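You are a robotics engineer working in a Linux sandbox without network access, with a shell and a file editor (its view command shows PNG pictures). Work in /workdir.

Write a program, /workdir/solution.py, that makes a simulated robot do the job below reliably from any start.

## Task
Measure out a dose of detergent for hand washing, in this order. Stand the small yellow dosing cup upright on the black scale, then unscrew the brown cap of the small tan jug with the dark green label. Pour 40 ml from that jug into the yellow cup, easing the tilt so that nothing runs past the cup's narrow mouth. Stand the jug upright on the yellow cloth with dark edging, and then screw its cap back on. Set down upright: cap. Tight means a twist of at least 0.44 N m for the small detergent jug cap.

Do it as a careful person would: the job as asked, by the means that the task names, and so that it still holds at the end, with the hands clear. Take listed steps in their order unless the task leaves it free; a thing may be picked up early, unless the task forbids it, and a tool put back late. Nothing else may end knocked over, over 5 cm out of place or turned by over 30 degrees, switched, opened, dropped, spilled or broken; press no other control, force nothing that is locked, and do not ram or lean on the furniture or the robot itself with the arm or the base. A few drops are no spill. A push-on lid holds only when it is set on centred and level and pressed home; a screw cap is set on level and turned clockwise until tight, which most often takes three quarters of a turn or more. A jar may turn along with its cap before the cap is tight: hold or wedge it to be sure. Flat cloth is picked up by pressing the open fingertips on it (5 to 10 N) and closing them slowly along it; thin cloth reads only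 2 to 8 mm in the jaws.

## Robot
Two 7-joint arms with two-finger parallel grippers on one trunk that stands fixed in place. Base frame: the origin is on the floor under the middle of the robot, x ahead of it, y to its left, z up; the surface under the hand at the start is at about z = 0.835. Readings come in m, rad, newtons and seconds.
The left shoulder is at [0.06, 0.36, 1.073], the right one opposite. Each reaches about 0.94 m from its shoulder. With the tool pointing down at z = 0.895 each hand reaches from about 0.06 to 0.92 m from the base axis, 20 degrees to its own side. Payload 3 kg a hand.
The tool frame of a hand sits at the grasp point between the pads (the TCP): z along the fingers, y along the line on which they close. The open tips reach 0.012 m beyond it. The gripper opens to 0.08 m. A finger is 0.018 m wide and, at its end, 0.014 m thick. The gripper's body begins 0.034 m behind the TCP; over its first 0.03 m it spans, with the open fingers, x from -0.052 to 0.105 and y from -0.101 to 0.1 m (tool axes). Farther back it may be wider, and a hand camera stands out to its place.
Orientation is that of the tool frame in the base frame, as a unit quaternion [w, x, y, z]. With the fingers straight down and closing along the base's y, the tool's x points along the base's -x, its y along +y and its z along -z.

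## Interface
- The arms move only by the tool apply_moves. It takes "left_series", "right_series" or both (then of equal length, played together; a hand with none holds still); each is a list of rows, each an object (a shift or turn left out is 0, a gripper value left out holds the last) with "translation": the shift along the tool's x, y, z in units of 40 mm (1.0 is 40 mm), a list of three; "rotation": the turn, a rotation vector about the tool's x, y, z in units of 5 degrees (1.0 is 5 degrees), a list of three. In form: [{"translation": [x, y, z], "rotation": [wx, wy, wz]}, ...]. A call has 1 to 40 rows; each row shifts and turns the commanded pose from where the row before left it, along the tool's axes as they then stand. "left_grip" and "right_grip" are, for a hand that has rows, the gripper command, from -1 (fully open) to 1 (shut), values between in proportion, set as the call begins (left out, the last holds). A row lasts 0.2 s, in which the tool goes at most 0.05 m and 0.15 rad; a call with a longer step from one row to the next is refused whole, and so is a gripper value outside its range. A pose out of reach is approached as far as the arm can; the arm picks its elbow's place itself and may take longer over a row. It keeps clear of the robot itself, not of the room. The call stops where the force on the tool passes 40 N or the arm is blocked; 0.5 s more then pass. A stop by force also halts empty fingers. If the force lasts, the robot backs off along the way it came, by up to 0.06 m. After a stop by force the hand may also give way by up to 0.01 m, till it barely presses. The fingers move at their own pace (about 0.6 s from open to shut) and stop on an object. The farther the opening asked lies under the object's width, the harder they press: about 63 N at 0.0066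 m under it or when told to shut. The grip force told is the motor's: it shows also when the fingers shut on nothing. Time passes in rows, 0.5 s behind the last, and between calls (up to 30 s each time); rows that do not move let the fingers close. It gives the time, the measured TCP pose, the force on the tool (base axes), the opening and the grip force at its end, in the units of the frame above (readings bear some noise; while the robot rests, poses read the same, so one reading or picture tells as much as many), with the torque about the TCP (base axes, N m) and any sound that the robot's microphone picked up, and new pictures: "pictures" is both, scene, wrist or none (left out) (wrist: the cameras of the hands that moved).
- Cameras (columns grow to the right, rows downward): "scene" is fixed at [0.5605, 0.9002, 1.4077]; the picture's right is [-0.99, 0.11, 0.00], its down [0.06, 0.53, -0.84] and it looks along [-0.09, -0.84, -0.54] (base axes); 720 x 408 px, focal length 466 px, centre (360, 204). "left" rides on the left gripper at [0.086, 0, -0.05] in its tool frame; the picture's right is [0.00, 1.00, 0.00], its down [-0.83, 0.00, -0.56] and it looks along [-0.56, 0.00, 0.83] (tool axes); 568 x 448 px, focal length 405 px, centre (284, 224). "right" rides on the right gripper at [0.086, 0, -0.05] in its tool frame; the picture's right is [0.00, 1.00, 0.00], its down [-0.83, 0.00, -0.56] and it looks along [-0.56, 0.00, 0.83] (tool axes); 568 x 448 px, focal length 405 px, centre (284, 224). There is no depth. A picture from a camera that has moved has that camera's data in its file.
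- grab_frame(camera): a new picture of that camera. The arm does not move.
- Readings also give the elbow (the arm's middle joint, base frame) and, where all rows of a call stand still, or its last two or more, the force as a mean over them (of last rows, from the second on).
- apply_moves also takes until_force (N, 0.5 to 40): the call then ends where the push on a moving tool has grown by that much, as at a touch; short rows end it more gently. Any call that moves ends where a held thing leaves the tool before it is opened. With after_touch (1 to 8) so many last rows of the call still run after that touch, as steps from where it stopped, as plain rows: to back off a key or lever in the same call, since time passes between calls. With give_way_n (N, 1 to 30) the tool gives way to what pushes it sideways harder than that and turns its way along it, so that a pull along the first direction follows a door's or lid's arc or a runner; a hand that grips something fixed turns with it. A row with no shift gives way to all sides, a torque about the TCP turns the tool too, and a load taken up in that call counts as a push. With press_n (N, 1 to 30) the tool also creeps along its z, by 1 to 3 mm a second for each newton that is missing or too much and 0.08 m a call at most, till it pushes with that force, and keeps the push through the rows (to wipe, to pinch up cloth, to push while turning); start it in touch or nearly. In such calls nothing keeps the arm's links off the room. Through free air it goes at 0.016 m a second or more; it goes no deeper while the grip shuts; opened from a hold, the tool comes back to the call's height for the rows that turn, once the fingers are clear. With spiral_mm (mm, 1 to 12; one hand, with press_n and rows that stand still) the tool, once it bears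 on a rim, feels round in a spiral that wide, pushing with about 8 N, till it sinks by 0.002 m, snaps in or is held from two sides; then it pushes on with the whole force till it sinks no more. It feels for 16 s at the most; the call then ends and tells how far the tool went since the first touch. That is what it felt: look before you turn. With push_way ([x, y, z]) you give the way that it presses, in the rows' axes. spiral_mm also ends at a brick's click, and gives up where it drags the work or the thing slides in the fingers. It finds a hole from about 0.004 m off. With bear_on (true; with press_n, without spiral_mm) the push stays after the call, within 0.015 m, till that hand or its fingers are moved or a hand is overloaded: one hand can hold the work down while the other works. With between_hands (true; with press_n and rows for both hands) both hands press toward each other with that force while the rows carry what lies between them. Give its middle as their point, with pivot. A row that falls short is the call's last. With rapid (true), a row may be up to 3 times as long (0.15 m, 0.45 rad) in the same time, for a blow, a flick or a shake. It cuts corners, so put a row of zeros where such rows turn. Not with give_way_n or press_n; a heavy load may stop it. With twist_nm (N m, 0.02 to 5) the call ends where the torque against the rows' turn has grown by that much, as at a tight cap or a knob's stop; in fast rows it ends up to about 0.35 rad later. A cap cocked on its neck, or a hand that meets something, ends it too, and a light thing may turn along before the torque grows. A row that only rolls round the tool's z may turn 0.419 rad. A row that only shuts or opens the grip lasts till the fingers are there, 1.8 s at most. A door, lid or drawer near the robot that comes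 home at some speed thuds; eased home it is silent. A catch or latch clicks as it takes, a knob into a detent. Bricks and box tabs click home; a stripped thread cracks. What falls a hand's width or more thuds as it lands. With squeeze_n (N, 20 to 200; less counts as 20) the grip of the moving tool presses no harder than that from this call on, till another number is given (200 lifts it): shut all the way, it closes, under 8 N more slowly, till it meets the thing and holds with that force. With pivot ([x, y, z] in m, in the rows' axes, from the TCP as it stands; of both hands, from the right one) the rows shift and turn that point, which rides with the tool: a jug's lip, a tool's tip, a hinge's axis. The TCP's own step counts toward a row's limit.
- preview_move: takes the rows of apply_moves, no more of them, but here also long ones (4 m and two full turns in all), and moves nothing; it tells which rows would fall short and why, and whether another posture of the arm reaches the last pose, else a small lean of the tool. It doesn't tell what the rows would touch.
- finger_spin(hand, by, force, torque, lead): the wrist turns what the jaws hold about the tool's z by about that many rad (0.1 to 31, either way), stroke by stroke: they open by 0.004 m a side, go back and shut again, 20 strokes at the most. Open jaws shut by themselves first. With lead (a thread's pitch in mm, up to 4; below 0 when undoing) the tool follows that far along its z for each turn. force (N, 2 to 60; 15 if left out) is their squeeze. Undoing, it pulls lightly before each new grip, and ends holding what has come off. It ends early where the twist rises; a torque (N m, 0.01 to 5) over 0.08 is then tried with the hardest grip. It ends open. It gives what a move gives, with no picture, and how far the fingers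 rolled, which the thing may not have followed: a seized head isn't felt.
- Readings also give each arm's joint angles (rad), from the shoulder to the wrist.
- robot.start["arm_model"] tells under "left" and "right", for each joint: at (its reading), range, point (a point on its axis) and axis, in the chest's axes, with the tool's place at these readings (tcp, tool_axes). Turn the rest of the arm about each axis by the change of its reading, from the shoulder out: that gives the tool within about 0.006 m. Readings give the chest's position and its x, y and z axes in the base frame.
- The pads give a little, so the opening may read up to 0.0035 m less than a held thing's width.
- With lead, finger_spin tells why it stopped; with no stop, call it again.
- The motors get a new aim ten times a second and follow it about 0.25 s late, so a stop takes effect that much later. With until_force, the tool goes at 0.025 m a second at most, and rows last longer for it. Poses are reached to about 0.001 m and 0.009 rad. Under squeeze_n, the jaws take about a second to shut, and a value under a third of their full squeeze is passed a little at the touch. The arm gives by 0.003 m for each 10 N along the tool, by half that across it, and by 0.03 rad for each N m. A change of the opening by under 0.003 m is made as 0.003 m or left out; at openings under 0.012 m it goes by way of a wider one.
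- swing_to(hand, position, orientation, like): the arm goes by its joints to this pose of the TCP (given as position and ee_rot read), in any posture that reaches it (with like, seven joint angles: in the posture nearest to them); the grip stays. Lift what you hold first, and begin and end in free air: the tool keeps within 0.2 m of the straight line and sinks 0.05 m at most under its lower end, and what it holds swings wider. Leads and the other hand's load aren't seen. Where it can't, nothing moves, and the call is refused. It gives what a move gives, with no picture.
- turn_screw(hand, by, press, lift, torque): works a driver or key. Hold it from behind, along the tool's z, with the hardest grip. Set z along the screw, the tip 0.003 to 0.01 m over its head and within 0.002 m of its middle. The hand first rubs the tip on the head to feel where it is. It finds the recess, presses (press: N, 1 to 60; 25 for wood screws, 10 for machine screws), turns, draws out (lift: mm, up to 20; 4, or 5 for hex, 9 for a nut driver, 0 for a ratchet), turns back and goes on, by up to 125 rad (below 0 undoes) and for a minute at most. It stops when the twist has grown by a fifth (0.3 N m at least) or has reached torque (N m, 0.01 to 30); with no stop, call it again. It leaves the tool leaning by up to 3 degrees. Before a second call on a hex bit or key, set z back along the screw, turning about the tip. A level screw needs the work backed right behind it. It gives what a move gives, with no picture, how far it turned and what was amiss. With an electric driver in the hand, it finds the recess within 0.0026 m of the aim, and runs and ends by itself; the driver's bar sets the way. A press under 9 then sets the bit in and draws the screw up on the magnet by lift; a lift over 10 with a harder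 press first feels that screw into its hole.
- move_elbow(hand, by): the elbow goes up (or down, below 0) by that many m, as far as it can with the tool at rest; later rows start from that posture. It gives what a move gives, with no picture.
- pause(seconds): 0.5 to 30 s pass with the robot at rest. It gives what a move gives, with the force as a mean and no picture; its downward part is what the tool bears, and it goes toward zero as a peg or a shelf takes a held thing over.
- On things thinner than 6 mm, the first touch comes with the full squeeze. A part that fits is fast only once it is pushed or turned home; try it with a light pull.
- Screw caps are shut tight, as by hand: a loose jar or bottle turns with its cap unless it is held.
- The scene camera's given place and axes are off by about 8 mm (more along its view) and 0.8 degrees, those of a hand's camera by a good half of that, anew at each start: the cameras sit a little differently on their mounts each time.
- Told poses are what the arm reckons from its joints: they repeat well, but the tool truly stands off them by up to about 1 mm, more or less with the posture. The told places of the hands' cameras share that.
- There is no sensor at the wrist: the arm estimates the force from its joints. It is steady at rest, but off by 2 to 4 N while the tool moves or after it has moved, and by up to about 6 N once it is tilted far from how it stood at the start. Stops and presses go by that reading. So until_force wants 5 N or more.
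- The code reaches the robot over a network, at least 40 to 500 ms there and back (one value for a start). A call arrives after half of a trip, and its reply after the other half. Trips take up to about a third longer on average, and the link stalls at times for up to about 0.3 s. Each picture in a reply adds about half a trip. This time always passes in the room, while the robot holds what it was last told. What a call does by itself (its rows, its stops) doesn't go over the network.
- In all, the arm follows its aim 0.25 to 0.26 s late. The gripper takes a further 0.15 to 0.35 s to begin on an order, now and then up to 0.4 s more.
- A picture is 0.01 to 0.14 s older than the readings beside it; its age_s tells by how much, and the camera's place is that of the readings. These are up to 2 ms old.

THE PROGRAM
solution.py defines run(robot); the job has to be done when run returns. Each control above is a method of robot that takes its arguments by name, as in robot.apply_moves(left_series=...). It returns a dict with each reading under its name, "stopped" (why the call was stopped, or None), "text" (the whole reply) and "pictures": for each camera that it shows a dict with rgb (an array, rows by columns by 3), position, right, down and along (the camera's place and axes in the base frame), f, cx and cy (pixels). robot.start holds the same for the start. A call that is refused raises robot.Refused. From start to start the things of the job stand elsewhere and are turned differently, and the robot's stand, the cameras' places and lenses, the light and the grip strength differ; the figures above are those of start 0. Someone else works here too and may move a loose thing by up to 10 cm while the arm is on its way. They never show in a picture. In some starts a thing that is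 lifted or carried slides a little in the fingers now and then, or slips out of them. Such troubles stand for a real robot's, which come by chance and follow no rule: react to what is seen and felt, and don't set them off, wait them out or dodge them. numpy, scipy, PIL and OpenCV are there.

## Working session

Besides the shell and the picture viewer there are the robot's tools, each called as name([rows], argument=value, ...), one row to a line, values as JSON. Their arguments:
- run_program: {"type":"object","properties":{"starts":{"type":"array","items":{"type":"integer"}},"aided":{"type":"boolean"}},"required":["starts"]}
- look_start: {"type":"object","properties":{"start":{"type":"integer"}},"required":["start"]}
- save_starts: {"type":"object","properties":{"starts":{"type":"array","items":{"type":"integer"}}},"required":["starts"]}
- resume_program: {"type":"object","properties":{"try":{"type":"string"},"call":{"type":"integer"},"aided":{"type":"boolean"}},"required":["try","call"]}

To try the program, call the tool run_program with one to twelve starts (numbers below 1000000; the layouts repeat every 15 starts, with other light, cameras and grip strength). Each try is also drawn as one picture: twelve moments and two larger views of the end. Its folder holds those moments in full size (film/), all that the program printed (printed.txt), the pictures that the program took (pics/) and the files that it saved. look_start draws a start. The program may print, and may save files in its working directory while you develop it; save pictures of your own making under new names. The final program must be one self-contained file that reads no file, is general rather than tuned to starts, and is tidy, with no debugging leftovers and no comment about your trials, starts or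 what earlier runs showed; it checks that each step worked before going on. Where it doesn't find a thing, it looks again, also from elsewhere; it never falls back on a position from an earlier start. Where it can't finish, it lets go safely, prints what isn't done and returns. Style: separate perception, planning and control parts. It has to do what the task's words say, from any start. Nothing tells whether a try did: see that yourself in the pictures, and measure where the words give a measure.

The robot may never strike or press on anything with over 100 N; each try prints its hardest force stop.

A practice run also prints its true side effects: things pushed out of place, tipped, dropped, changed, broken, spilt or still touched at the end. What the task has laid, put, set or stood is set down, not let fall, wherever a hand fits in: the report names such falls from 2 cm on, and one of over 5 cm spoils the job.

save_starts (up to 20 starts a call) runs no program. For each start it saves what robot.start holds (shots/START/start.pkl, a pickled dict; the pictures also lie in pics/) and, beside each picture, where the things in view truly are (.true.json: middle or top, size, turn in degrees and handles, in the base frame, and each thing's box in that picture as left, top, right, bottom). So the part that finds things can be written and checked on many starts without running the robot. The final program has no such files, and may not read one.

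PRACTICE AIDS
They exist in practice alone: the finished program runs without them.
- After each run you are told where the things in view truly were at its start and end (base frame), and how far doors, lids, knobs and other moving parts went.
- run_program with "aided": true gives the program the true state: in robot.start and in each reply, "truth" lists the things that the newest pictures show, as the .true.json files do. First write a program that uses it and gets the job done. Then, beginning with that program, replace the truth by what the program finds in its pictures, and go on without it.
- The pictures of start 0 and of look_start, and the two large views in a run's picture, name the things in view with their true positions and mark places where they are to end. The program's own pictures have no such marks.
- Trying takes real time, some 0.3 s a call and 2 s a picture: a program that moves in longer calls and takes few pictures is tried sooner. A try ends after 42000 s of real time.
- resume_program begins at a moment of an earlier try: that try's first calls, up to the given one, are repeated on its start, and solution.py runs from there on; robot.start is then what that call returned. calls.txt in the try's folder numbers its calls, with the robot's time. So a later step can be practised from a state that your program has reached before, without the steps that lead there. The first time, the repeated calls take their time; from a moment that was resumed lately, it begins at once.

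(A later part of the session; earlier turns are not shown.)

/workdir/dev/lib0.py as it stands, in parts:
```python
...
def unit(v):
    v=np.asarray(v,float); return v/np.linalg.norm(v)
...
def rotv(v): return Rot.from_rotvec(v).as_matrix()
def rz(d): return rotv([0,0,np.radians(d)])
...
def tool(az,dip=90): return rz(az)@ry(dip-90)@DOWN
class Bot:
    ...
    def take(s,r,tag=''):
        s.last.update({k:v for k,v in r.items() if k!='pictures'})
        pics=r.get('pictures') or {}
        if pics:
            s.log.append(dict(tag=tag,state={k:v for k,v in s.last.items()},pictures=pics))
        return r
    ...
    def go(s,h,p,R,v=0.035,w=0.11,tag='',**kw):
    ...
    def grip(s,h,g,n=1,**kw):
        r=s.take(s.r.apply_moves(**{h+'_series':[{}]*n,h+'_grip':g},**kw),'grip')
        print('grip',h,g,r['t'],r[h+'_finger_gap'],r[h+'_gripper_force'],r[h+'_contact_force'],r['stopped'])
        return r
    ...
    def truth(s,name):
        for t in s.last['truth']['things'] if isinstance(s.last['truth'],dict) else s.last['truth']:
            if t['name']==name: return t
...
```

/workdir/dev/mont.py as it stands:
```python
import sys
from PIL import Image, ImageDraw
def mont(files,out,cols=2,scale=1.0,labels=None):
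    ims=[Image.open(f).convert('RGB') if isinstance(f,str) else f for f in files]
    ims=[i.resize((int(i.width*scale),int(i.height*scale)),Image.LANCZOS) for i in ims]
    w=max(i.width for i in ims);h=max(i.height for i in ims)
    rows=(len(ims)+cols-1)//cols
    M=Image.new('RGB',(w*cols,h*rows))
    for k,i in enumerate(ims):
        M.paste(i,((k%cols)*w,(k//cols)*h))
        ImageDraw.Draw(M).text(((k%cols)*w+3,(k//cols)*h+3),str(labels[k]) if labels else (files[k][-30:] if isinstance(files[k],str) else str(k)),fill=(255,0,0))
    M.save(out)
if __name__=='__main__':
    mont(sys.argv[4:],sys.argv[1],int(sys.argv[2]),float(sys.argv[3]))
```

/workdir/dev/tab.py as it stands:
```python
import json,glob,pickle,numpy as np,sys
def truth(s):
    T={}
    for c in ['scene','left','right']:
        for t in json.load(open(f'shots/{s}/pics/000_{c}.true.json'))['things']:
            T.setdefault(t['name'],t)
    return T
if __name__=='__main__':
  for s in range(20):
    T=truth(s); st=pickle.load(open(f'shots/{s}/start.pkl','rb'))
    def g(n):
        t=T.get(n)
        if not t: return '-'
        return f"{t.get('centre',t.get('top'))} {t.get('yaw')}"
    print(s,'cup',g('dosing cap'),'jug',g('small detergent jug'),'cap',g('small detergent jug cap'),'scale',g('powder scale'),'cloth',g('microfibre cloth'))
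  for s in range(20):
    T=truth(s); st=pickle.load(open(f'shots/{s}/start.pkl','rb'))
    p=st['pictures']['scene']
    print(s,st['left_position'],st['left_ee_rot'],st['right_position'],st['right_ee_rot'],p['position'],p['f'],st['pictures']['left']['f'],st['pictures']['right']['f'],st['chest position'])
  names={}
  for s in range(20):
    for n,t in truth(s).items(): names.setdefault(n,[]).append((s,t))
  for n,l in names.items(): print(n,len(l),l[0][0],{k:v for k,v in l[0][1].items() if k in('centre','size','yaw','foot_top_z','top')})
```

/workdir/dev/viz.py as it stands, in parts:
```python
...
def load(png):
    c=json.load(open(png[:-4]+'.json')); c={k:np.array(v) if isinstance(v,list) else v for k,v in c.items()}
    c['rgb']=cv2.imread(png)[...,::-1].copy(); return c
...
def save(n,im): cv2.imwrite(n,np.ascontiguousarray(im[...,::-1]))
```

View /workdir/view/a.png

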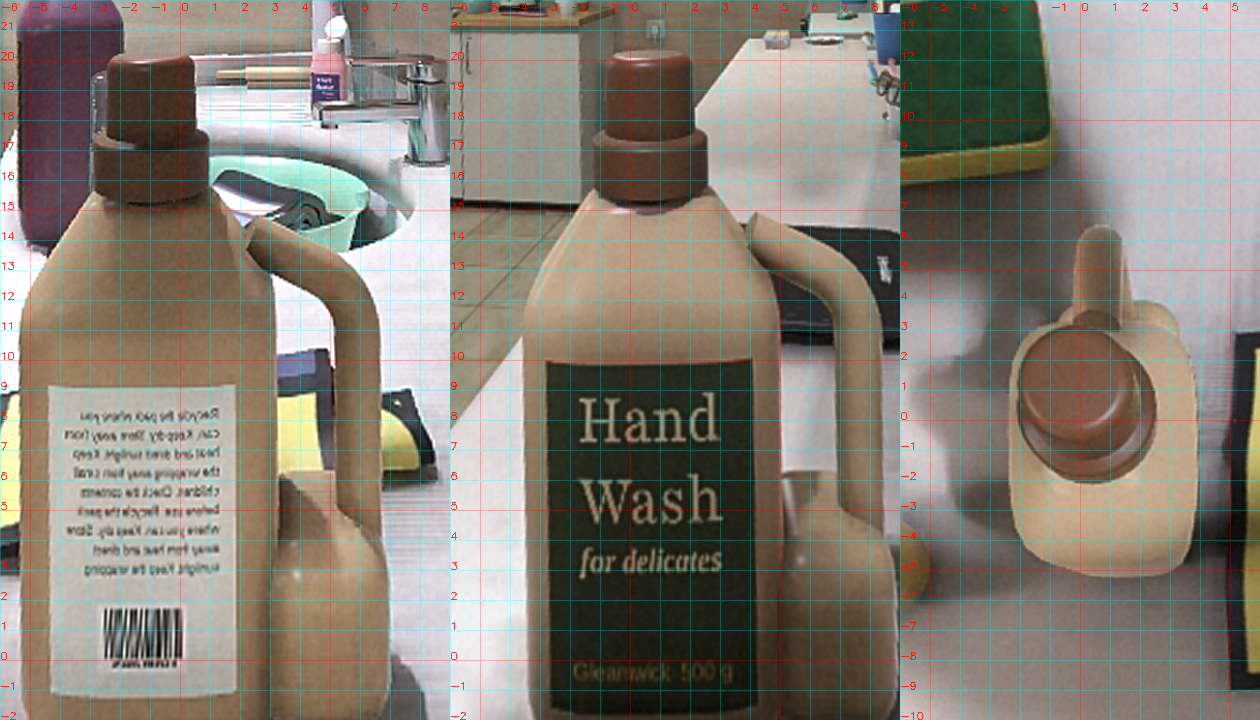

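```bash
cd /workdir; cat > dev/kin.py <<'E'
import pickle,numpy as np
from lib0 import *
st=pickle.load(open('/workdir/shots/0/start.pkl','rb'))
CH=np.array([0,0,1.073])
def rod(a,t):
    K=np.array([[0,-a[2],a[1]],[a[2],0,-a[0]],[-a[1],a[0],0]]); return np.eye(3)+np.sin(t)*K+(1-np.cos(t))*K@K
class Arm:
    def __init__(s,h):
        m=st['arm_model'][h]; s.at=np.array(m['at']); s.rg=np.array(m['range']); s.pt=np.array(m['point'])+CH; s.ax=np.array([unit(a) for a in m['axis']]); s.tcp=np.array(m['tcp'])+CH
        s.R=Rot.from_matrix(np.array(m['tool_axes']).T).as_matrix()
    def fk(s,q):
        R=np.eye(3);t=np.zeros(3);P=[];A=[]
        for i in range(7):
            P.append(R@s.pt[i]+t);A.append(R@s.ax[i])
            r=rod(s.ax[i],q[i]-s.at[i]); t=t+R@(s.pt[i]-r@s.pt[i]); R=R@r
        return R@s.tcp+t,R@s.R,np.array(P),np.array(A)
    def ik(s,p,R,q,it=60,pref=None,k=0.0):
        q=q.copy()
        for i in range(it):
            x,X,P,A=s.fk(q)
            e=np.r_[p-x,0.3*Rot.from_matrix(R@X.T).as_rotvec()]
            J=np.vstack([np.cross(A,x-P).T,0.3*A.T])
            Ji=J.T@np.linalg.inv(J@J.T+1e-4*np.eye(6))
            dq=Ji@e
            if pref is not None and i<it-4: dq+=k*(np.eye(7)-Ji@J)@(pref-q)
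            elif np.linalg.norm(e)<1e-4: break
            q=np.clip(q+dq*min(1,0.3/np.abs(dq).max()),s.rg[:,0],s.rg[:,1])
        return q,np.linalg.norm(e)
    def margin(s,q): return min((q-s.rg[:,0]).min(),(s.rg[:,1]-q).min())
    def family(s,p,R,n=60,seed=0):
        rng=np.random.default_rng(seed);out=[]
        for i in range(n):
            q0=rng.uniform(s.rg[:,0],s.rg[:,1]);q0[0]*=0.5;q0[2]*=0.5
            q,e=s.ik(p,R,q0)
            if e<1e-3: out.append(q)
        return out
E
cd dev; cat > k1.py <<'E'
from kin import *
np.set_printoptions(precision=2,suppress=True,linewidth=200)
L=Arm('left')
def hold(neck,psi,alpha=15,tilt=0,side=-1):
    u=rz(psi)@[1,0,0]; T=rotv(u*np.radians(tilt)*-side)
    return np.array(neck)+T@(-0.0225*u+[0,0,-0.068]),T@tool(psi,alpha)
for name,neck,psi,tilt in [('C',[0.53,0.03,1.02],0,0),('C',[0.53,0.03,1.02],-30,0),('U',[0.52,0.2,1.01],0,0),('U',[0.52,0.2,1.01],30,0),('P',[0.55,0.46,1.05],0,0),('P',[0.55,0.46,0.96],0,80),('P',[0.55,0.46,0.96],-30,80),('P',[0.55,0.46,0.96],20,80)]:
    p,R=hold(neck,psi,tilt=tilt)
    print(name,psi,tilt,p)
    F=[q for q in L.family(p,R,80) if L.margin(q)>0.1 and abs(q[0])<2.2 and abs(q[2])<2.5]
    F.sort(key=lambda q:(q[4]>0,L.fk(q)[2][3][1]))
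    for q in F[::max(1,len(F)//7)]:
        P=L.fk(q)[2]; print('   ',q,'elb',P[3],'wr',P[4],'m %.2f'%L.margin(q))
E
python3 k1.py
```

```text
C 0 0 [0.51 0.03 0.95]
    [-0.91 -1.45  1.74  2.6  -0.16 -0.36  1.73] elb [-0.07  0.06  1.1 ] wr [0.31 0.12 1.02] m 0.22
    [-1.13 -0.46  1.93  2.41 -2.03  0.65 -3.41] elb [0.06 0.18 1.34] wr [0.33 0.05 1.09] m 0.24
    [ 1.97  0.4  -1.16  2.42 -2.04  0.7  -3.43] elb [0.07 0.19 1.35] wr [0.33 0.06 1.09] m 0.22
    [-1.02 -1.19  2.02  2.51  0.83 -0.44  0.72] elb [-0.04  0.06  1.16] wr [0.29 0.09 0.94] m 0.14
    [-0.98 -1.26  1.96  2.55  0.63 -0.39  0.95] elb [-0.05  0.06  1.14] wr [0.29 0.1  0.96] m 0.18
    [ 2.18  1.28 -1.21  2.56  0.54 -0.38  1.04] elb [-0.05  0.06  1.14] wr [0.3  0.11 0.96] m 0.19
    [-0.92 -1.51  1.89  2.19  2.49 -0.04 -0.77] elb [-0.07  0.06  1.07] wr [ 0.29 -0.03  0.94] m 0.21
    [-0.92 -1.38  1.81  2.6   0.12 -0.36  1.46] elb [-0.07  0.06  1.11] wr [0.3  0.12 1.  ] m 0.22
    [-0.89 -1.56  1.9   2.22  2.33 -0.   -0.56] elb [-0.08  0.07  1.05] wr [ 0.29 -0.02  0.93] m 0.17
C -30 0 [0.51 0.04 0.95]
U 0 0 [0.5  0.2  0.94]
    [-0.94 -0.58  1.55  2.71 -2.57  0.63 -2.86] elb [0.03 0.17 1.34] wr [0.32 0.18 1.08] m 0.30
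    [-0.64 -0.15  1.16  2.77 -2.53  0.87 -3.27] elb [0.09 0.29 1.39] wr [0.32 0.21 1.08] m 0.27
    [-0.49 -0.12  1.    2.77 -2.54  0.89 -3.3 ] elb [0.1  0.3  1.39] wr [0.32 0.21 1.08] m 0.26
    [ 0.59 -0.07 -0.1   2.79 -2.54  0.95 -3.39] elb [0.11 0.33 1.39] wr [0.32 0.22 1.08] m 0.25
    [ 0.69 -0.07 -0.21  2.79 -2.55  0.95 -3.4 ] elb [0.12 0.34 1.39] wr [0.32 0.22 1.08] m 0.25
    [ 1.13 -0.09 -0.65  2.79 -2.55  0.97 -3.43] elb [0.12 0.35 1.39] wr [0.32 0.22 1.08] m 0.22
    [ 1.56 -0.15 -1.09  2.8  -2.56  1.02 -3.49] elb [0.13 0.37 1.39] wr [0.32 0.23 1.08] m 0.16
U 30 0 [0.5  0.19 0.94]
    [-1.19 -1.22  2.07  2.26  2.33 -0.43 -0.61] elb [0.01 0.05 1.15] wr [0.34 0.04 0.93] m 0.14
    [-0.87 -1.43  1.88  2.73  0.44  0.05  1.38] elb [-0.08  0.07  1.09] wr [0.28 0.16 0.98] m 0.30
    [-0.86 -1.48  1.92  2.71  0.68  0.08  1.19] elb [-0.09  0.07  1.07] wr [0.28 0.16 0.96] m 0.25
    [-0.85 -1.54  1.95  2.68  0.88  0.13  1.04] elb [-0.09  0.07  1.05] wr [0.28 0.15 0.95] m 0.19
    [-0.84 -1.56  1.96  2.67  0.95  0.15  0.99] elb [-0.09  0.07  1.04] wr [0.28 0.15 0.95] m 0.17
P 0 0 [0.53 0.46 0.98]
    [-1.31 -0.38  1.1   2.78  2.75  0.89 -2.61] elb [0.11 0.26 1.38] wr [0.35 0.42 1.11] m 0.11
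    [-1.01 -0.25  0.77  2.77  2.75  0.83 -2.76] elb [0.1  0.31 1.39] wr [0.35 0.43 1.11] m 0.11
    [-0.91 -0.23  0.66  2.77  2.75  0.82 -2.8 ] elb [0.1  0.32 1.4 ] wr [0.35 0.43 1.12] m 0.11
    [-0.72 -0.2   0.46  2.76  2.75  0.8  -2.84] elb [0.09 0.34 1.4 ] wr [0.35 0.43 1.12] m 0.11
    [-0.21 -0.18 -0.07  2.75  2.76  0.77 -2.94] elb [0.08 0.37 1.4 ] wr [0.35 0.44 1.12] m 0.11
    [-0.17 -0.18 -0.11  2.75  2.76  0.76 -2.95] elb [0.08 0.37 1.4 ] wr [0.35 0.44 1.12] m 0.10
    [ 0.   -0.18 -0.29  2.75  2.76  0.75 -2.98] elb [0.08 0.38 1.4 ] wr [0.35 0.45 1.12] m 0.10
    [ 0.03 -0.18 -0.32  2.75  2.76  0.75 -2.99] elb [0.08 0.39 1.4 ] wr [0.35 0.45 1.12] m 0.10
P 0 80 [0.53 0.53 0.95]
    [-2.14  1.29  1.32  2.69  2.76  0.84  0.62] elb [-0.04  0.66  1.14] wr [0.31 0.55 1.  ] m 0.11
    [ 0.98 -1.38 -1.84  2.69  2.76  0.81  0.53] elb [-0.05  0.67  1.11] wr [0.31 0.55 0.99] m 0.10
P -30 80 [0.56 0.53 0.95]
    [ 1.16 -1.62 -1.99  2.62 -0.65 -0.43 -2.67] elb [0.   0.68 1.03] wr [0.34 0.5  0.93] m 0.11
    [ 1.17 -1.6  -2.    2.61 -0.7  -0.44 -2.62] elb [0.01 0.68 1.03] wr [0.34 0.5  0.93] m 0.13
    [-1.33  0.27  0.74  2.55  2.18  1.15  1.95] elb [0.15 0.48 1.36] wr [0.36 0.57 1.04] m 0.13
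    [ 1.31 -0.61 -1.91  2.51  2.08  0.84  1.76] elb [0.08 0.58 1.32] wr [0.37 0.58 1.05] m 0.31
    [-1.89  0.74  1.29  2.5   2.06  0.74  1.7 ] elb [0.06 0.6  1.29] wr [0.37 0.59 1.05] m 0.38
    [ 1.17 -1.02 -1.77  2.46  2.03  0.5   1.55] elb [0.03 0.65 1.22] wr [0.37 0.6  1.04] m 0.53
    [ 1.15 -1.19 -1.74  2.43  2.03  0.36  1.44] elb [0.01 0.67 1.18] wr [0.37 0.61 1.04] m 0.54
P 20 80 [0.51 0.52 0.95]
    [ 0.94  0.03 -1.11  2.83 -2.68  1.25  1.63] elb [0.15 0.37 1.39] wr [0.33 0.41 1.04] m 0.18
    [ 0.88  0.03 -1.05  2.83 -2.68  1.25  1.63] elb [0.15 0.37 1.39] wr [0.33 0.41 1.04] m 0.18
    [ 0.57  0.02 -0.75  2.83 -2.68  1.25  1.62] elb [0.15 0.37 1.39] wr [0.33 0.41 1.04] m 0.18
    [ 0.28  0.01 -0.45  2.83 -2.69  1.26  1.62] elb [0.15 0.37 1.39] wr [0.33 0.41 1.04] m 0.18
    [-0.28  0.01  0.11  2.83 -2.69  1.26  1.61] elb [0.14 0.38 1.39] wr [0.33 0.41 1.04] m 0.17
    [-0.65  0.01  0.48  2.83 -2.69  1.26  1.61] elb [0.14 0.38 1.39] wr [0.33 0.41 1.04] m 0.17
    [-1.36  0.03  1.17  2.84 -2.7   1.27  1.59] elb [0.14 0.38 1.39] wr [0.33 0.41 1.04] m 0.16
    [-2.15  1.61  1.16  2.85  2.76  1.33  0.24] elb [-0.05  0.66  1.03] wr [0.29 0.47 0.96] m 0.10
```

View /workdir/runs/003_start2/film.png

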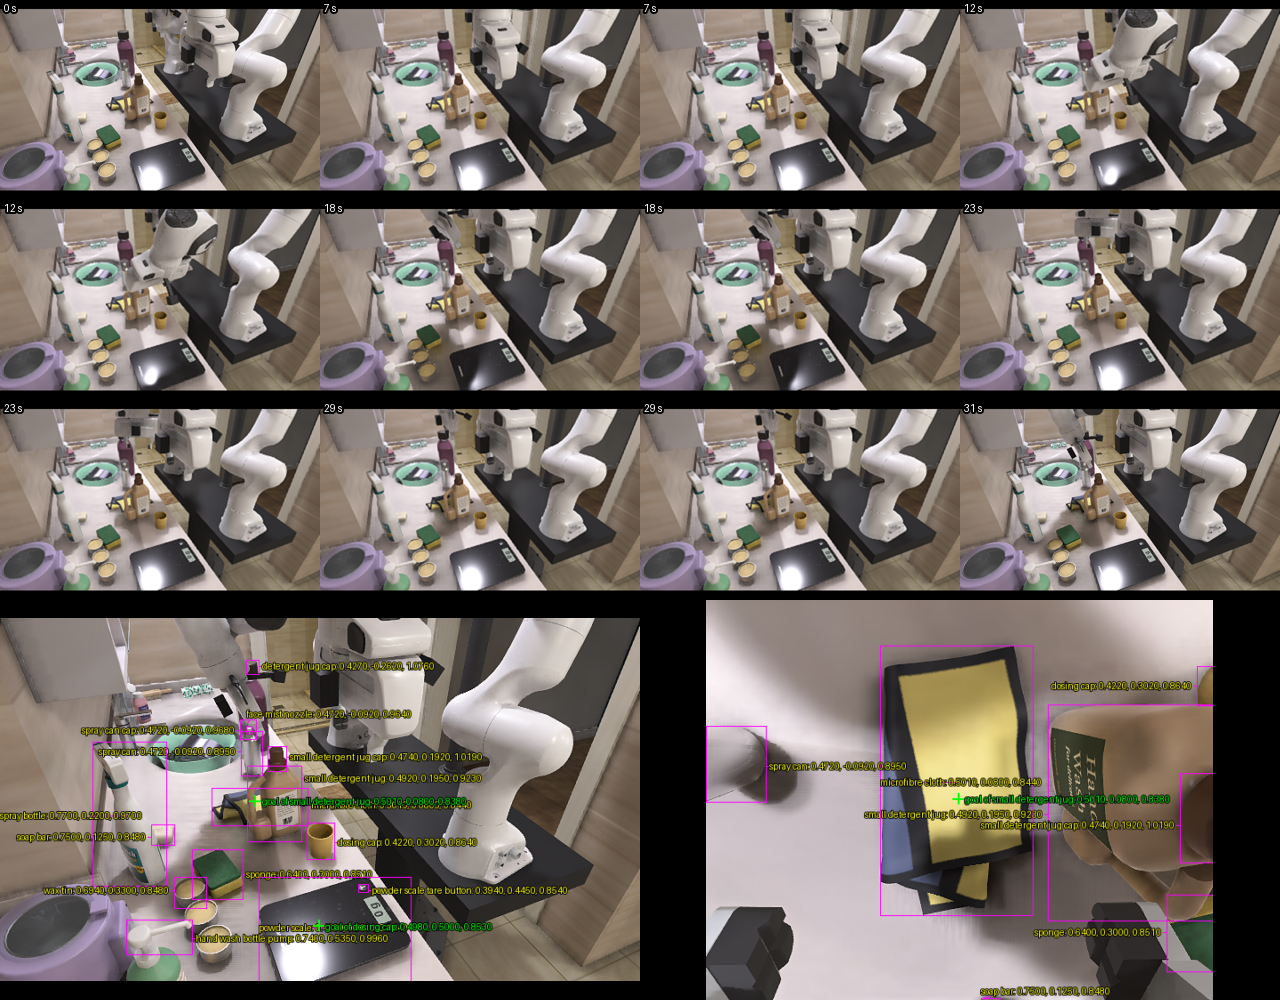

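```bash
cd /workdir/dev; cat > k2.py <<'E'
from kin import *
np.set_printoptions(precision=2,suppress=True,linewidth=200)
L=Arm('left')
def hold(neck,psi,alpha=20,tilt=0,rel=-90):
    u=rz(psi)@[1,0,0]; d=rz(psi+rel)@[1,0,0]; T=rotv(np.cross([0,0,1],d)*np.radians(tilt))
    return np.array(neck)+T@(-0.0175*u+[0,0,-0.073]),T@tool(psi,alpha)
def follow(q,a,b,n=15):
    p0,R0=a;p1,R1=b;rv=Rot.from_matrix(R0.T@R1).as_rotvec();m=9;E=0
    for k in range(1,n+1):
        q,e=L.ik(p0+(p1-p0)*k/n,R0@rotv(rv*k/n),q);m=min(m,L.margin(q));E=max(E,e)
    return q,m,E
import sys
pU,pP,pC,rel=map(float,sys.argv[1:5])
for sx,sy in [(0.48,0.5),(0.48,0.4),(0.53,0.45),(0.58,0.4),(0.58,0.5)]:
    q=L.at.copy(); cur=L.fk(q)[:2]; print(sx,sy)
    U=[sx-0.05,sy-0.25,1.011]
    for name,pose in [('top',(np.array(U)+[0,0.1,0.1],tool(pU,90))),('preU',hold(np.array(U)+[0,0.08,0.06],pU)),('U',hold(U,pU)),('P0',hold([sx+0.04,sy+0.05,1.13],pP)),('P45',hold([sx+0.02,sy,1.0],pP,tilt=45,rel=rel)),('P70',hold([sx+0.02,sy,0.96],pP,tilt=70,rel=rel)),('P95',hold([sx+0.02,sy,0.96],pP,tilt=95,rel=rel)),('P0',hold([sx+0.04,sy+0.05,1.13],pP)),('C',hold([sx+0.01,sy-0.405,1.02],pC))]:
        q,m,E=follow(q,cur,pose);cur=pose;P=L.fk(q)[2]
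        print('  ',name.ljust(5),q,'elb',P[3],'wr',P[4],'m %.2f e %.3f'%(m,E))
E
python3 k2.py -85 -50 -70 -80
```

```text
0.48 0.5
   top   [ 0.15 -0.59 -0.11  2.53 -0.06  1.2  -1.4 ] elb [-0.04  0.38  1.38] wr [0.34 0.36 1.32] m 0.51 e 0.000
   preU  [ 0.59 -0.24 -1.03  2.64  0.96  1.34 -2.47] elb [0.07 0.44 1.39] wr [0.36 0.51 1.13] m 0.35 e 0.000
   U     [ 0.75 -0.03 -0.97  2.7   1.28  1.3  -2.67] elb [0.13 0.38 1.39] wr [0.37 0.43 1.08] m 0.34 e 0.000
   P0    [ 0.49 -0.05 -1.28  2.35  1.22  1.36 -2.31] elb [0.1  0.43 1.39] wr [0.35 0.66 1.18] m 0.34 e 0.000
   P45   [ 0.47  0.23 -1.17  2.51  1.74  1.28 -3.38] elb [0.19 0.38 1.37] wr [0.35 0.6  1.09] m 0.27 e 0.000
   P70   [ 0.73  0.89 -1.42  2.58  2.28  1.81 -3.65] elb [0.3  0.25 1.26] wr [0.34 0.58 1.05] m 0.00 e 0.005
   P95   [ 0.87  1.36 -1.43  2.69  2.86  2.07 -3.65] elb [0.32 0.17 1.13] wr [0.32 0.55 1.03] m 0.00 e 0.005
   P0    [ 0.61  1.16 -1.75  2.35  1.94  2.41 -2.31] elb [0.34 0.26 1.21] wr [0.35 0.66 1.18] m 0.07 e 0.000
   C     [ 1.91  1.16 -1.53  2.73  2.5   1.81 -2.1 ] elb [0.04 0.06 1.2 ] wr [0.35 0.25 1.06] m 0.24 e 0.000
0.48 0.4
   top   [ 0.25 -0.53  0.04  2.49  0.02  1.18 -1.21] elb [-0.03  0.38  1.39] wr [0.35 0.27 1.32] m 0.55 e 0.000
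   preU  [ 0.69 -0.32 -0.85  2.74  1.17  1.13 -2.44] elb [0.06 0.44 1.39] wr [0.36 0.41 1.13] m 0.27 e 0.000
   U     [ 0.88 -0.04 -0.79  2.72  1.56  1.15 -2.66] elb [0.13 0.36 1.39] wr [0.37 0.33 1.08] m 0.29 e 0.000
   P0    [ 0.45 -0.38 -0.99  2.58  1.2   0.97 -2.24] elb [0.02 0.46 1.38] wr [0.34 0.55 1.18] m 0.29 e 0.000
   P45   [ 0.67 -0.07 -1.12  2.66  1.87  0.93 -3.48] elb [0.12 0.41 1.39] wr [0.36 0.51 1.1 ] m 0.16 e 0.000
   P70   [ 1.13  0.79 -1.51  2.75  2.42  1.62 -3.65] elb [0.23 0.19 1.29] wr [0.34 0.48 1.05] m 0.00 e 0.060
   P95   [ 1.26  1.23 -1.45  2.84  2.86  1.81 -3.65] elb [0.23 0.1  1.17] wr [0.32 0.46 1.03] m 0.00 e 0.026
   P0    [ 1.05  0.99 -1.87  2.57  1.87  2.13 -2.27] elb [0.25 0.18 1.27] wr [0.34 0.55 1.18] m 0.04 e 0.000
   C     [ 2.06  1.07 -1.47  2.59  2.59  1.5  -2.05] elb [0.   0.07 1.22] wr [0.35 0.15 1.06] m 0.23 e 0.000
0.53 0.45
   top   [ 0.17 -0.4  -0.02  2.39 -0.01  1.16 -1.33] elb [0.01 0.37 1.4 ] wr [0.39 0.31 1.32] m 0.65 e 0.000
   preU  [ 0.38 -0.05 -0.66  2.54  1.19  1.38 -2.49] elb [0.12 0.39 1.39] wr [0.41 0.46 1.13] m 0.47 e 0.000
   U     [ 0.49  0.1  -0.55  2.57  1.45  1.3  -2.63] elb [0.17 0.35 1.38] wr [0.42 0.38 1.08] m 0.47 e 0.000
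   P0    [ 0.21 -0.   -0.84  2.34  1.36  1.28 -2.29] elb [0.13 0.41 1.39] wr [0.4  0.6  1.18] m 0.46 e 0.000
   P45   [ 0.25  0.17 -0.77  2.47  1.85  1.1  -3.38] elb [0.18 0.39 1.37] wr [0.4  0.55 1.09] m 0.27 e 0.000
   P70   [ 0.85  0.76 -1.36  2.54  2.34  1.58 -3.65] elb [0.27 0.24 1.29] wr [0.39 0.53 1.05] m 0.00 e 0.010
   P95   [ 1.03  1.28 -1.42  2.63  2.86  1.85 -3.65] elb [0.29 0.14 1.15] wr [0.37 0.5  1.03] m 0.00 e 0.011
   P0    [ 0.81  0.98 -1.71  2.35  1.93  2.14 -2.24] elb [0.3  0.23 1.26] wr [0.39 0.6  1.18] m 0.06 e 0.000
   C     [ 1.82  1.04 -1.45  2.52  2.47  1.62 -2.12] elb [0.07 0.07 1.22] wr [0.4  0.2  1.06] m 0.39 e 0.000
0.58 0.4
   top   [ 0.17 -0.22  0.06  2.21  0.01  1.15 -1.27] elb [0.07 0.35 1.4 ] wr [0.44 0.27 1.32] m 0.79 e 0.000
   preU  [ 0.2   0.06 -0.33  2.42  1.33  1.34 -2.46] elb [0.16 0.37 1.38] wr [0.46 0.41 1.13] m 0.61 e 0.000
   U     [ 0.29  0.2  -0.23  2.42  1.54  1.23 -2.57] elb [0.2  0.34 1.37] wr [0.47 0.33 1.08] m 0.61 e 0.000
   P0    [ 0.03  0.05 -0.5   2.29  1.47  1.19 -2.27] elb [0.15 0.4  1.39] wr [0.44 0.55 1.18] m 0.60 e 0.000
   P45   [ 0.09  0.2  -0.44  2.38  1.97  0.98 -3.37] elb [0.2  0.38 1.37] wr [0.45 0.5  1.09] m 0.27 e 0.000
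   P70   [ 0.9   0.69 -1.26  2.45  2.41  1.39 -3.65] elb [0.26 0.24 1.3 ] wr [0.44 0.48 1.05] m 0.00 e 0.010
   P95   [ 1.13  1.22 -1.4   2.54  2.86  1.63 -3.65] elb [0.26 0.12 1.17] wr [0.42 0.46 1.03] m 0.00 e 0.018
   P0    [ 0.94  0.83 -1.64  2.31  1.94  1.88 -2.19] elb [0.26 0.22 1.29] wr [0.44 0.55 1.18] m 0.04 e 0.000
   C     [ 1.68  0.93 -1.32  2.29  2.43  1.44 -2.13] elb [0.11 0.09 1.24] wr [0.45 0.15 1.06] m 0.44 e 0.000
0.58 0.5
   top   [ 0.09 -0.26 -0.07  2.25 -0.02  1.15 -1.45] elb [0.06 0.37 1.4 ] wr [0.44 0.35 1.32] m 0.78 e 0.000
   preU  [ 0.08  0.13 -0.45  2.33  1.17  1.52 -2.49] elb [0.18 0.39 1.38] wr [0.46 0.51 1.13] m 0.67 e 0.000
   U     [ 0.17  0.22 -0.35  2.39  1.35  1.38 -2.6 ] elb [0.21 0.36 1.36] wr [0.47 0.43 1.08] m 0.64 e 0.000
   P0    [-0.09  0.22 -0.6   2.1   1.41  1.41 -2.26] elb [0.19 0.42 1.37] wr [0.44 0.65 1.18] m 0.65 e 0.000
   P45   [-0.04  0.32 -0.54  2.25  1.81  1.14 -3.3 ] elb [0.22 0.41 1.35] wr [0.45 0.6  1.09] m 0.35 e 0.000
   P70   [ 0.55  0.71 -1.16  2.3   2.26  1.5  -3.65] elb [0.3  0.3  1.29] wr [0.44 0.58 1.05] m 0.00 e 0.008
   P95   [ 0.82  1.31 -1.4   2.41  2.86  1.83 -3.65] elb [0.33 0.19 1.14] wr [0.42 0.55 1.03] m 0.00 e 0.000
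   P0    [ 0.58  0.99 -1.57  2.12  1.99  2.12 -2.19] elb [0.33 0.28 1.25] wr [0.44 0.65 1.18] m 0.08 e 0.000
   C     [ 1.57  1.01 -1.41  2.41  2.36  1.7  -2.17] elb [0.14 0.08 1.23] wr [0.46 0.25 1.06] m 0.50 e 0.000
```

```bash
cd /workdir
cat > dev/e2.py <<'E'
ZT=0.835
def wrap(a): return (a+180)%360-180
def show(b,*names):
    for n in names:
        t=b.truth(n)
        print('   truth',n,t and {k:v for k,v in t.items() if k not in('name','box','size','handles')})
def run(robot):
    b=Bot(robot)
    try:
        cap=np.array(b.truth('small detergent jug cap')['centre']); yaw=b.truth('small detergent jug')['yaw']; cup=np.array(b.truth('dosing cap')['centre'])
        sc=np.array(b.truth('powder scale')['centre']); pan=sc+[0.018,0,0]
        b.go('right',[0.42,-0.15,1.25],tool(0))
        az=-70
        b.go('left',[cup[0],cup[1],1.1],tool(az))
        for i in range(2):
            r=b.take(robot.apply_moves(left_series=[{}])); print(r['left_position'],r['left_ee_rot'],r['left_joint angles'])
        for i in range(6):
            r=b.take(robot.apply_moves(left_series=[dict(rotation=[0,0.02,0],translation=[0.005,0,0])])); print(r['t'],r['left_position'],r['left_ee_rot'],r['left_joint angles'])
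        b.go('left',[cup[0],cup[1],0.93],tool(az),pictures='wrist')
        b.go('left',[cup[0],cup[1],0.875],tool(az),v=0.015)
        b.grip('left',1,squeeze_n=20,pictures='wrist')
        b.go('left',[cup[0],cup[1],0.92],tool(az),v=0.015)
        b.go('left',[pan[0],pan[1],0.92],tool(az),v=0.025)
        b.go('left',[pan[0],pan[1],0.888],tool(az),v=0.003,until_force=5,pictures='wrist')
        b.grip('left',-1)
        b.go('left',[pan[0],pan[1],1.1],tool(az),pictures='wrist'); show(b,'dosing cap')
        psi=-85; d=wrap(psi-yaw); az=-45-d/2
        U=sc[:2]+[-0.05,-0.25]
        b.go('left',[cap[0],cap[1],1.1],tool(az),pictures='wrist')
        b.go('left',[cap[0],cap[1],ZT+0.195],tool(az),v=0.015)
        b.grip('left',1,squeeze_n=200,pictures='wrist')
        r=b.take(robot.pause(seconds=1)); print(r['left_contact_force'])
        b.go('left',[cap[0],cap[1],ZT+0.23],tool(az),v=0.01)
        r=b.take(robot.pause(seconds=1)); print(r['left_contact_force'])
        b.go('left',[U[0],U[1],ZT+0.23],tool(az+d),v=0.015)
        b.go('left',[U[0],U[1],ZT+0.19],tool(az+d),v=0.004,until_force=7)
        b.grip('left',-1)
        b.go('left',[U[0],U[1],1.1],tool(az+d),pictures='wrist'); show(b,'small detergent jug','small detergent jug cap')
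        u=rz(psi)@[1,0,0]; R=tool(psi,20); g=np.r_[U,ZT+0.103]-0.0175*u
        b.go('left',g-0.09*u+[0,0,0.17],tool(psi,65))
        b.go('left',g-0.07*R[:,2]+[0,0,0.01],R,v=0.02,pictures='both')
        b.go('left',g,R,v=0.01,pictures='both')
        b.grip('left',1,squeeze_n=200,pictures='wrist')
        azr=30
        b.go('right',[U[0],U[1],1.1],tool(azr),pictures='both'); show(b,'small detergent jug','small detergent jug cap')
        b.go('right',[U[0],U[1],ZT+0.195],tool(azr),v=0.015)
        r=b.grip('right',1,pictures='both'); print(r['text'][:2000] if 'truth' not in r['text'] else r['text'].split('truth')[0])
        r=b.take(robot.finger_spin(hand='right',by=-9,force=60,torque=1.5,lead=-3)); print(r['text'].split('truth')[0]); print(r.keys())
        p,R=b.pose('right')
        b.go('right',p+[0,0,0.03],R,v=0.004,until_force=10,pictures='both'); show(b,'small detergent jug','small detergent jug cap')
    finally: b.save()
E
cat dev/lib0.py dev/e2.py > solution.py
```

```text
(no output)
```

run_program(starts=[5], aided=true)

```text
start 5: the program ran to its end; ended at 86 s after 37 calls; force stops 0; side effects: small detergent is still touched; small detergent/cap is still touched; picture: runs/004_start5/film.png
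truly, at the start (base frame, m): dosing cap middle [0.595, 0.305, 0.864], turned 22.0 degrees; powder scale pan top [0.548, 0.45, 0.853], turned -90.0 degrees; small detergent jug middle [0.487, 0.184, 0.923], turned -172.0 degrees; microfibre cloth middle [0.551, 0.03, 0.844], its own corners [[0.499, -0.021, 0.838], [0.665, 0.006, 0.841], [0.605, 0.101, 0.839], [0.441, 0.08, 0.838]], 45% lying open; small detergent jug cap middle [0.505, 0.186, 1.019], turned -172.0 degrees; spray can cap middle [0.522, -0.142, 0.968], turned 70.0 degrees; face mist nozzle middle [0.522, -0.142, 0.964], slid to -0.0 (shut 0.0, open 0.004); powder scale tare button middle [0.444, 0.395, 0.854], slid to -0.0 (shut 0.0, open 0.002); spray can middle [0.522, -0.142, 0.895], turned 70.0 degrees; powder scale middle [0.53, 0.45, 0.844], turned -90.0 degrees; hand wash bottle pump middle [0.79, 0.485, 0.996], slid to -0.0 (shut 0.0, open 0.013); spray bottle trigger middle [0.833, 0.136, 1.06], turned to -0.0 degrees (shut 0.0, open 20.0); wax tin middle [0.72, 0.41, 0.848], turned -90.0 degrees; sponge middle [0.69, 0.25, 0.851]; wax tin middle [0.732, 0.345, 0.848], turned -90.0 degrees
truly, at the end (base frame, m): dosing cap middle [0.548, 0.451, 0.882], turned 22.0 degrees; small detergent jug middle [0.482, 0.182, 0.923], turned -84.0 degrees; microfibre cloth middle [0.551, 0.03, 0.844], its own corners [[0.499, -0.021, 0.838], [0.665, 0.006, 0.841], [0.605, 0.101, 0.839], [0.441, 0.08, 0.838]], 45% lying open; small detergent jug cap middle [0.48, 0.2, 1.058], turned -33.0 degrees; powder scale tare button middle [0.444, 0.395, 0.854], slid to -0.0 (shut 0.0, open 0.002); sponge middle [0.69, 0.25, 0.851]; powder scale middle [0.53, 0.45, 0.844], turned -90.0 degrees; wax tin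 middle [0.732, 0.345, 0.848], turned -90.0 degrees; wax tin middle [0.72, 0.41, 0.848], turned -90.0 degrees; spray bottle middle [0.82, 0.17, 0.97], turned 110.0 degrees; spray bottle trigger middle [0.833, 0.136, 1.06], turned to -0.0 degrees (shut 0.0, open 20.0); soap bar middle [0.8, 0.075, 0.848], turned -10.0 degrees; spray can middle [0.522, -0.142, 0.895], turned 70.0 degrees; wax warmer dial middle [0.829, 0.37, 0.885], turned to 0.0 degrees (shut 0.0, open 120.0); hand wash bottle pump middle [0.79, 0.485, 0.996], slid to -0.0 (shut 0.0, open 0.013); hand wash bottle middle [0.8, 0.485, 0.902], turned -90.0 degrees
truly, parts that move: face mist nozzle slides from 0 (shut) to 4 (open) mm: -0 at the start, -0 to -0 on the way, -0 at the end; powder scale tare button slides from 0 (shut) to 2 (open) mm: -0 at the start, -0 to -0 on the way, -0 at the end; hand wash bottle pump slides from 0 (shut) to 13 (open) mm: -0 at the start, -0 to -0 on the way, -0 at the end; spray bottle trigger turns from 0 (shut) to 20 (open) degrees: -0 at the start, -0 to -0 on the way, -0 at the end; wax warmer dial turns from 0 (shut) to 120 (open) degrees: 0 at the start, 0 to 0 on the way, 0 at the end; make-up drawer slides from 0 (shut) to 608 (open) mm: 0 at the start, 0 to 0 on the way, 0 at the end
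None
t: 59.9
left_position: [0.478, 0.2171, 0.9378]
left_ee_rot: [0.423, 0.555, 0.602, -0.388]
left_contact_force: [-3.4, -0.9, -2.2]
left_mean force: [-2.72, -0.07, -1.82]
left_torque: [-0.4, -0.35, 0.15]
left_finger_gap: 0.0608
left_gripper_force: 59.1
left_joint angles: [0.728, 0.119, -0.792, 2.567, 1.461, 1.328, -2.635]
left_elbow: [0.1701, 0.3408, 1.3801]
right_position: [0.4794, 0.2002, 1.0302]
right_ee_rot: [-0.003, -0.26, 0.966, 0.002]
right_contact_force: [1.3, -2.2, 1.8]
right_mean force: [1.02, -1.59, 1.7]
right_torque: [0.21, 0.15, -0.04]
right_finger_gap: 0.0296
right_gripper_force: 59.2
right_joint angles: [0.724, 0.524, 0.258, 1.454, -0.131, 1.185, 0.475]
right_elbow: [0.2159, -0.1938, 1.307]
right joints allow a turn about the tool's z of: [1.745, -4.363]
chest position: [0.0, -0.0, 1.0731]
chest axes: [[1.0, 0.0, 0.0], [0.0, 1.0, 0.0], [0.0, 0.0, 1.0]]
t: 84.2
left_position: [0.4781, 0.217, 0.9377]
left_ee_rot: [0.422, 0.556, 0.602, -0.388]
left_contact_force: [-2.8, 0.2, -1.1]
left_torque: [-0.25, -0.39, 0.33]
left_finger_gap: 0.0608
left_gripper_force: 58.7
left_joint angles: [0.728, 0.12, -0.791, 2.567, 1.461, 1.328, -2.635]
left_elbow: [0.1701, 0.34, 1.38]
right_position: [0.4791, 0.2005, 1.0392]
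right_ee_rot: [0.0, 0.763, 0.647, 0.001]
right_contact_force: [0.5, -0.8, 2.7]
right_torque: [0.0, -0.04, 0.0]
right_finger_gap: 0.0296
right_gripper_force: 59.2
right_joint angles: [0.291, 0.677, 0.878, 1.424, -0.527, 1.283, -3.339]
right_elbow: [0.2711, -0.2311, 1.286]
chest position: [0.0, -0.0, 1.0731]
chest axes: [[1.0, 0.0, 0.0], [0.0, 1.0, 0.0], [0.0, 0.0, 1.0]]
fingers rolled: -7.156
strokes: 3
stopped: it has come off its thread and is still held
dict_keys(['stopped', 'text', 't', 'left_position', 'left_ee_rot', 'left_contact_force', 'left_torque', 'left_finger_gap', 'left_gripper_force', 'left_joint angles', 'left_elbow', 'right_position', 'right_ee_rot', 'right_contact_force', 'right_torque', 'right_finger_gap', 'right_gripper_force', 'right_joint angles', 'right_elbow', 'chest position', 'chest axes', 'fingers rolled', 'strokes', 'truth', 'pictures'])
 right t 86.4 err [ 0.2 -0.4 -0.3] [0. 0. 0.] F [1.1, -0.4, 2.0] T [0.16, 0.0, -0.04] gap 0.0296 q [0.297, 0.658, 0.888, 1.375, -0.51, 1.344, -3.355]
   truth small detergent jug {'centre': [0.482, 0.182, 0.923], 'yaw': -84.0, 'tilt': 0, 'foot_top_z': [0.835, 1.011]}
   truth small detergent jug cap {'centre': [0.48, 0.2, 1.058], 'yaw': -33.0, 'tilt': 0, 'foot_top_z': [1.037, 1.079]}
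```

```bash
cd /workdir; cut -c1-220 runs/004_start5/printed.txt | head -48; ls runs/004_start5/pics | grep png | tr '\n' ' '; python3 dev/mont.py view/a.png 4 0.65 $(ls runs/004_start5/pics/*.png | tail -n +4)
```

```text
 right t 1.6 err [ 0.  -0.5 -0.4] [0.11 0.11 0.  ] F [1.9, -1.7, 1.2] T [0.13, 0.19, -0.04] gap 0.0802 q [0.499, -0.44, 0.021, 2.061, 0.01, 1.518, 0.517]
 left t 4.5 err [-0.3 -0.9  0.2] [-0.16 -0.03 -0.05] F [-0.8, -0.5, 0.8] T [0.35, 0.22, 0.27] gap 0.0802 q [0.194, -0.051, -0.089, 2.054, -0.002, 1.14, -1.117]
[0.5952, 0.3046, 1.0998] [0.001, 0.573, 0.82, -0.001] [0.194, -0.051, -0.091, 2.054, -0.002, 1.136, -1.115]
[0.5952, 0.3046, 1.0998] [0.001, 0.573, 0.82, -0.001] [0.194, -0.051, -0.091, 2.054, -0.002, 1.136, -1.115]
6.8 [0.5952, 0.3046, 1.0998] [0.001, 0.573, 0.82, -0.001] [0.194, -0.051, -0.091, 2.054, -0.002, 1.136, -1.115]
7.6 [0.5945, 0.3052, 1.0998] [-0.003, 0.573, 0.82, -0.001] [0.194, -0.049, -0.089, 2.049, -0.005, 1.147, -1.114]
8.4 [0.5946, 0.3051, 1.0997] [-0.003, 0.573, 0.82, -0.001] [0.194, -0.049, -0.089, 2.049, -0.005, 1.147, -1.114]
9.1 [0.5949, 0.306, 1.0996] [-0.003, 0.573, 0.82, 0.003] [0.194, -0.051, -0.089, 2.053, -0.014, 1.141, -1.108]
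9.9 [0.5949, 0.3059, 1.0997] [-0.003, 0.573, 0.82, 0.003] [0.194, -0.051, -0.089, 2.053, -0.014, 1.141, -1.108]
10.7 [0.5949, 0.3059, 1.0996] [-0.003, 0.573, 0.82, 0.003] [0.194, -0.051, -0.089, 2.053, -0.014, 1.141, -1.108]
 left t 12.2 err [-0.9  1.3  0.3] [-0.09  0.07  0.2 ] F [0.9, -0.3, 0.5] T [0.08, 0.16, 0.25] gap 0.0802 q [0.18, 0.166, -0.08, 2.253, 0.024, 0.724, -1.136]
 left t 13.7 err [-0.3 -0.9  0.4] [ 0.23  0.12 -0.21] F [0.1, 0.0, 0.6] T [-0.02, 0.24, -0.05] gap 0.0802 q [0.176, 0.279, -0.07, 2.267, 0.03, 0.597, -1.141]
grip left 1 16.4 0.0543 17.8 [0.0, 0.0, 0.7] None
 left t 17.6 err [-0.3  0.1 -0.9] [ 0.23  0.12 -0.21] F [0.9, 0.3, 0.6] T [-0.05, 0.4, 0.22] gap 0.0543 q [0.175, 0.188, -0.072, 2.257, 0.017, 0.698, -1.133]
 left t 19.6 err [ 0.  -0.6  0. ] [-0.07 -0.09  0.11] F [0.2, 0.0, 1.4] T [0.22, 0.02, 0.22] gap 0.0543 q [0.003, 0.084, -0.183, 2.403, 0.028, 0.653, -1.422]
STOP stopped in row 11 (left hand): the force on the tool changed by as much as was asked; the commanded pose now lies on the row's line, as far along as the tool got
 left t 22.4 err [0.4 0.1 5.1] [-0.07 -0.09  0.2 ] F [0.3, 0.6, 1.8] T [0.21, 0.09, 0.25] gap 0.0543 q [-0.002, 0.147, -0.176, 2.41, 0.049, 0.586, -1.436]
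grip left -1 23.8 0.0802 0.1 [0.4, 0.3, 1.4] None
 left t 25.6 err [-0.6  0.5  0.4] [-0.07 -0.09  0.2 ] F [0.5, -0.2, 0.9] T [0.14, 0.05, 0.0] gap 0.0802 q [-0.002, -0.182, -0.173, 2.196, -0.033, 1.124, -1.377]
   truth dosing cap {'centre': [0.548, 0.451, 0.882], 'yaw': 22.0, 'tilt': 0, 'foot_top_z': [0.853, 0.91]}
 left t 27.8 err [-0.9  0.2  0.4] [ 0.32  0.17 -0.04] F [1.3, 0.8, -0.6] T [0.05, 0.42, 0.07] gap 0.0802 q [0.251, -0.234, 0.115, 2.25, 0.024, 1.126, -1.194]
 left t 29.4 err [-0.1  0.2 -0.1] [-0.57  0.07 -0.04] F [1.0, 0.1, 0.6] T [0.15, 0.25, 0.15] gap 0.0802 q [0.253, -0.161, 0.115, 2.367, 0.035, 0.934, -1.201]
grip left 1 30.8 0.0296 59.2 [1.5, -0.5, 1.0] None
[1.3, 0.1, 1.5]
 left t 33.8 err [-0.4 -0.4  0.6] [-0.24 -0.08 -0.04] F [0.4, 0.1, -4.7] T [0.15, 0.28, 0.05] gap 0.0296 q [0.253, -0.204, 0.115, 2.314, 0.03, 1.026, -1.196]
[0.4, 0.0, -4.9]
 left t 38.7 err [ 0.1  0.5 -0.3] [ 0.34 -0.12 -0.22] F [1.2, -0.4, -3.7] T [0.21, 0.15, 0.01] gap 0.0296 q [0.096, -0.297, 0.257, 2.4, 0.079, 1.03, 0.272]
STOP stopped in row 10 (left hand): the force on the tool changed by as much as was asked; the commanded pose now lies on the row's line, as far along as the tool got
 left t 41.5 err [ 0.6 -0.3  4.5] [-0.12 -0.11  0.35] F [0.8, 1.0, -2.2] T [-0.14, 0.23, 0.11] gap 0.0296 q [0.096, -0.251, 0.262, 2.452, 0.082, 0.932, 0.279]
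grip left -1 42.9 0.0802 0.0 [1.4, 0.2, 0.2] None
 left t 44.1 err [-0.  -0.9  0. ] [ 0.12  0.23 -0.33] F [0.1, -0.1, -0.3] T [0.23, 0.24, -0.03] gap 0.0802 q [0.099, -0.325, 0.246, 2.332, 0.086, 1.131, 0.267]
   truth small detergent jug {'centre': [0.481, 0.181, 0.923], 'yaw': -84.0, 'tilt': 0, 'foot_top_z': [0.835, 1.011]}
   truth small detergent jug cap {'centre': [0.479, 0.199, 1.019], 'yaw': -84.0, 'tilt': 0, 'foot_top_z': [0.998, 1.04]}
 left t 47.5 err [-0.6  0.   0.6] [-0.01 -0.23 -0.05] F [-0.9, -0.6, 0.5] T [0.22, 0.06, 0.02] gap 0.0802 q [0.37, -0.496, -0.37, 2.487, 0.297, 1.08, -1.583]
 left t 49.7 err [-0.2  1.2 -0. ] [0.   0.13 0.55] F [-2.7, 1.6, -1.4] T [-0.33, -0.41, 0.19] gap 0.0802 q [0.663, -0.005, -0.909, 2.571, 1.25, 1.356, -2.557]
 left t 51.9 err [ 0.2 -1.1 -0.2] [ 0.04  0.29 -0.06] F [-3.3, 0.1, -1.8] T [-0.38, -0.24, 0.26] gap 0.0802 q [0.731, 0.119, -0.792, 2.567, 1.466, 1.323, -2.627]
grip left 1 53.7 0.0608 58.4 [-4.0, -0.5, -1.9] None
 right t 56.7 err [ 0.4 -0.3 -0.1] [ 0.09 -0.33 -0.09] F [1.2, -1.7, 1.6] T [0.22, -0.04, 0.06] gap 0.0802 q [0.735, 0.492, 0.262, 1.325, -0.129, 1.339, 0.473]
   truth small detergent jug {'centre': [0.482, 0.182, 0.923], 'yaw': -84.0, 'tilt': 0, 'foot_top_z': [0.835, 1.011]}
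   truth small detergent jug cap {'centre': [0.48, 0.2, 1.019], 'yaw': -84.0, 'tilt': 0, 'foot_top_z': [0.998, 1.04]}
 right t 58.3 err [-0.8  0.3  0. ] [-0.01  0.47 -0.2 ] F [0.9, -1.1, 1.9] T [0.19, 0.01, -0.01] gap 0.0802 q [0.726, 0.524, 0.258, 1.452, -0.131, 1.187, 0.48]
grip right 1 59.9 0.0296 59.2 [1.3, -2.2, 1.8] None
t: 59.9
left_position: [0.478, 0.2171, 0.9378]
left_ee_rot: [0.423, 0.555, 0.602, -0.388]
left_contact_force: [-3.4, -0.9, -2.2]
left_mean force: [-2.72, -0.07, -1.82]
left_torque: [-0.4, -0.35, 0.15]
000_left.png 000_right.png 000_scene.png 013_left.png 015_left.png 019_left.png 022_left.png 023_left.png 026_left.png 035_left.png 038_left.png 038_scene.png 039_left.png 039_scene.png 040_left.png 041_right.png 041_scene.png 043_right.png 043_scene.png 046_right.png 046_scene.png 
```

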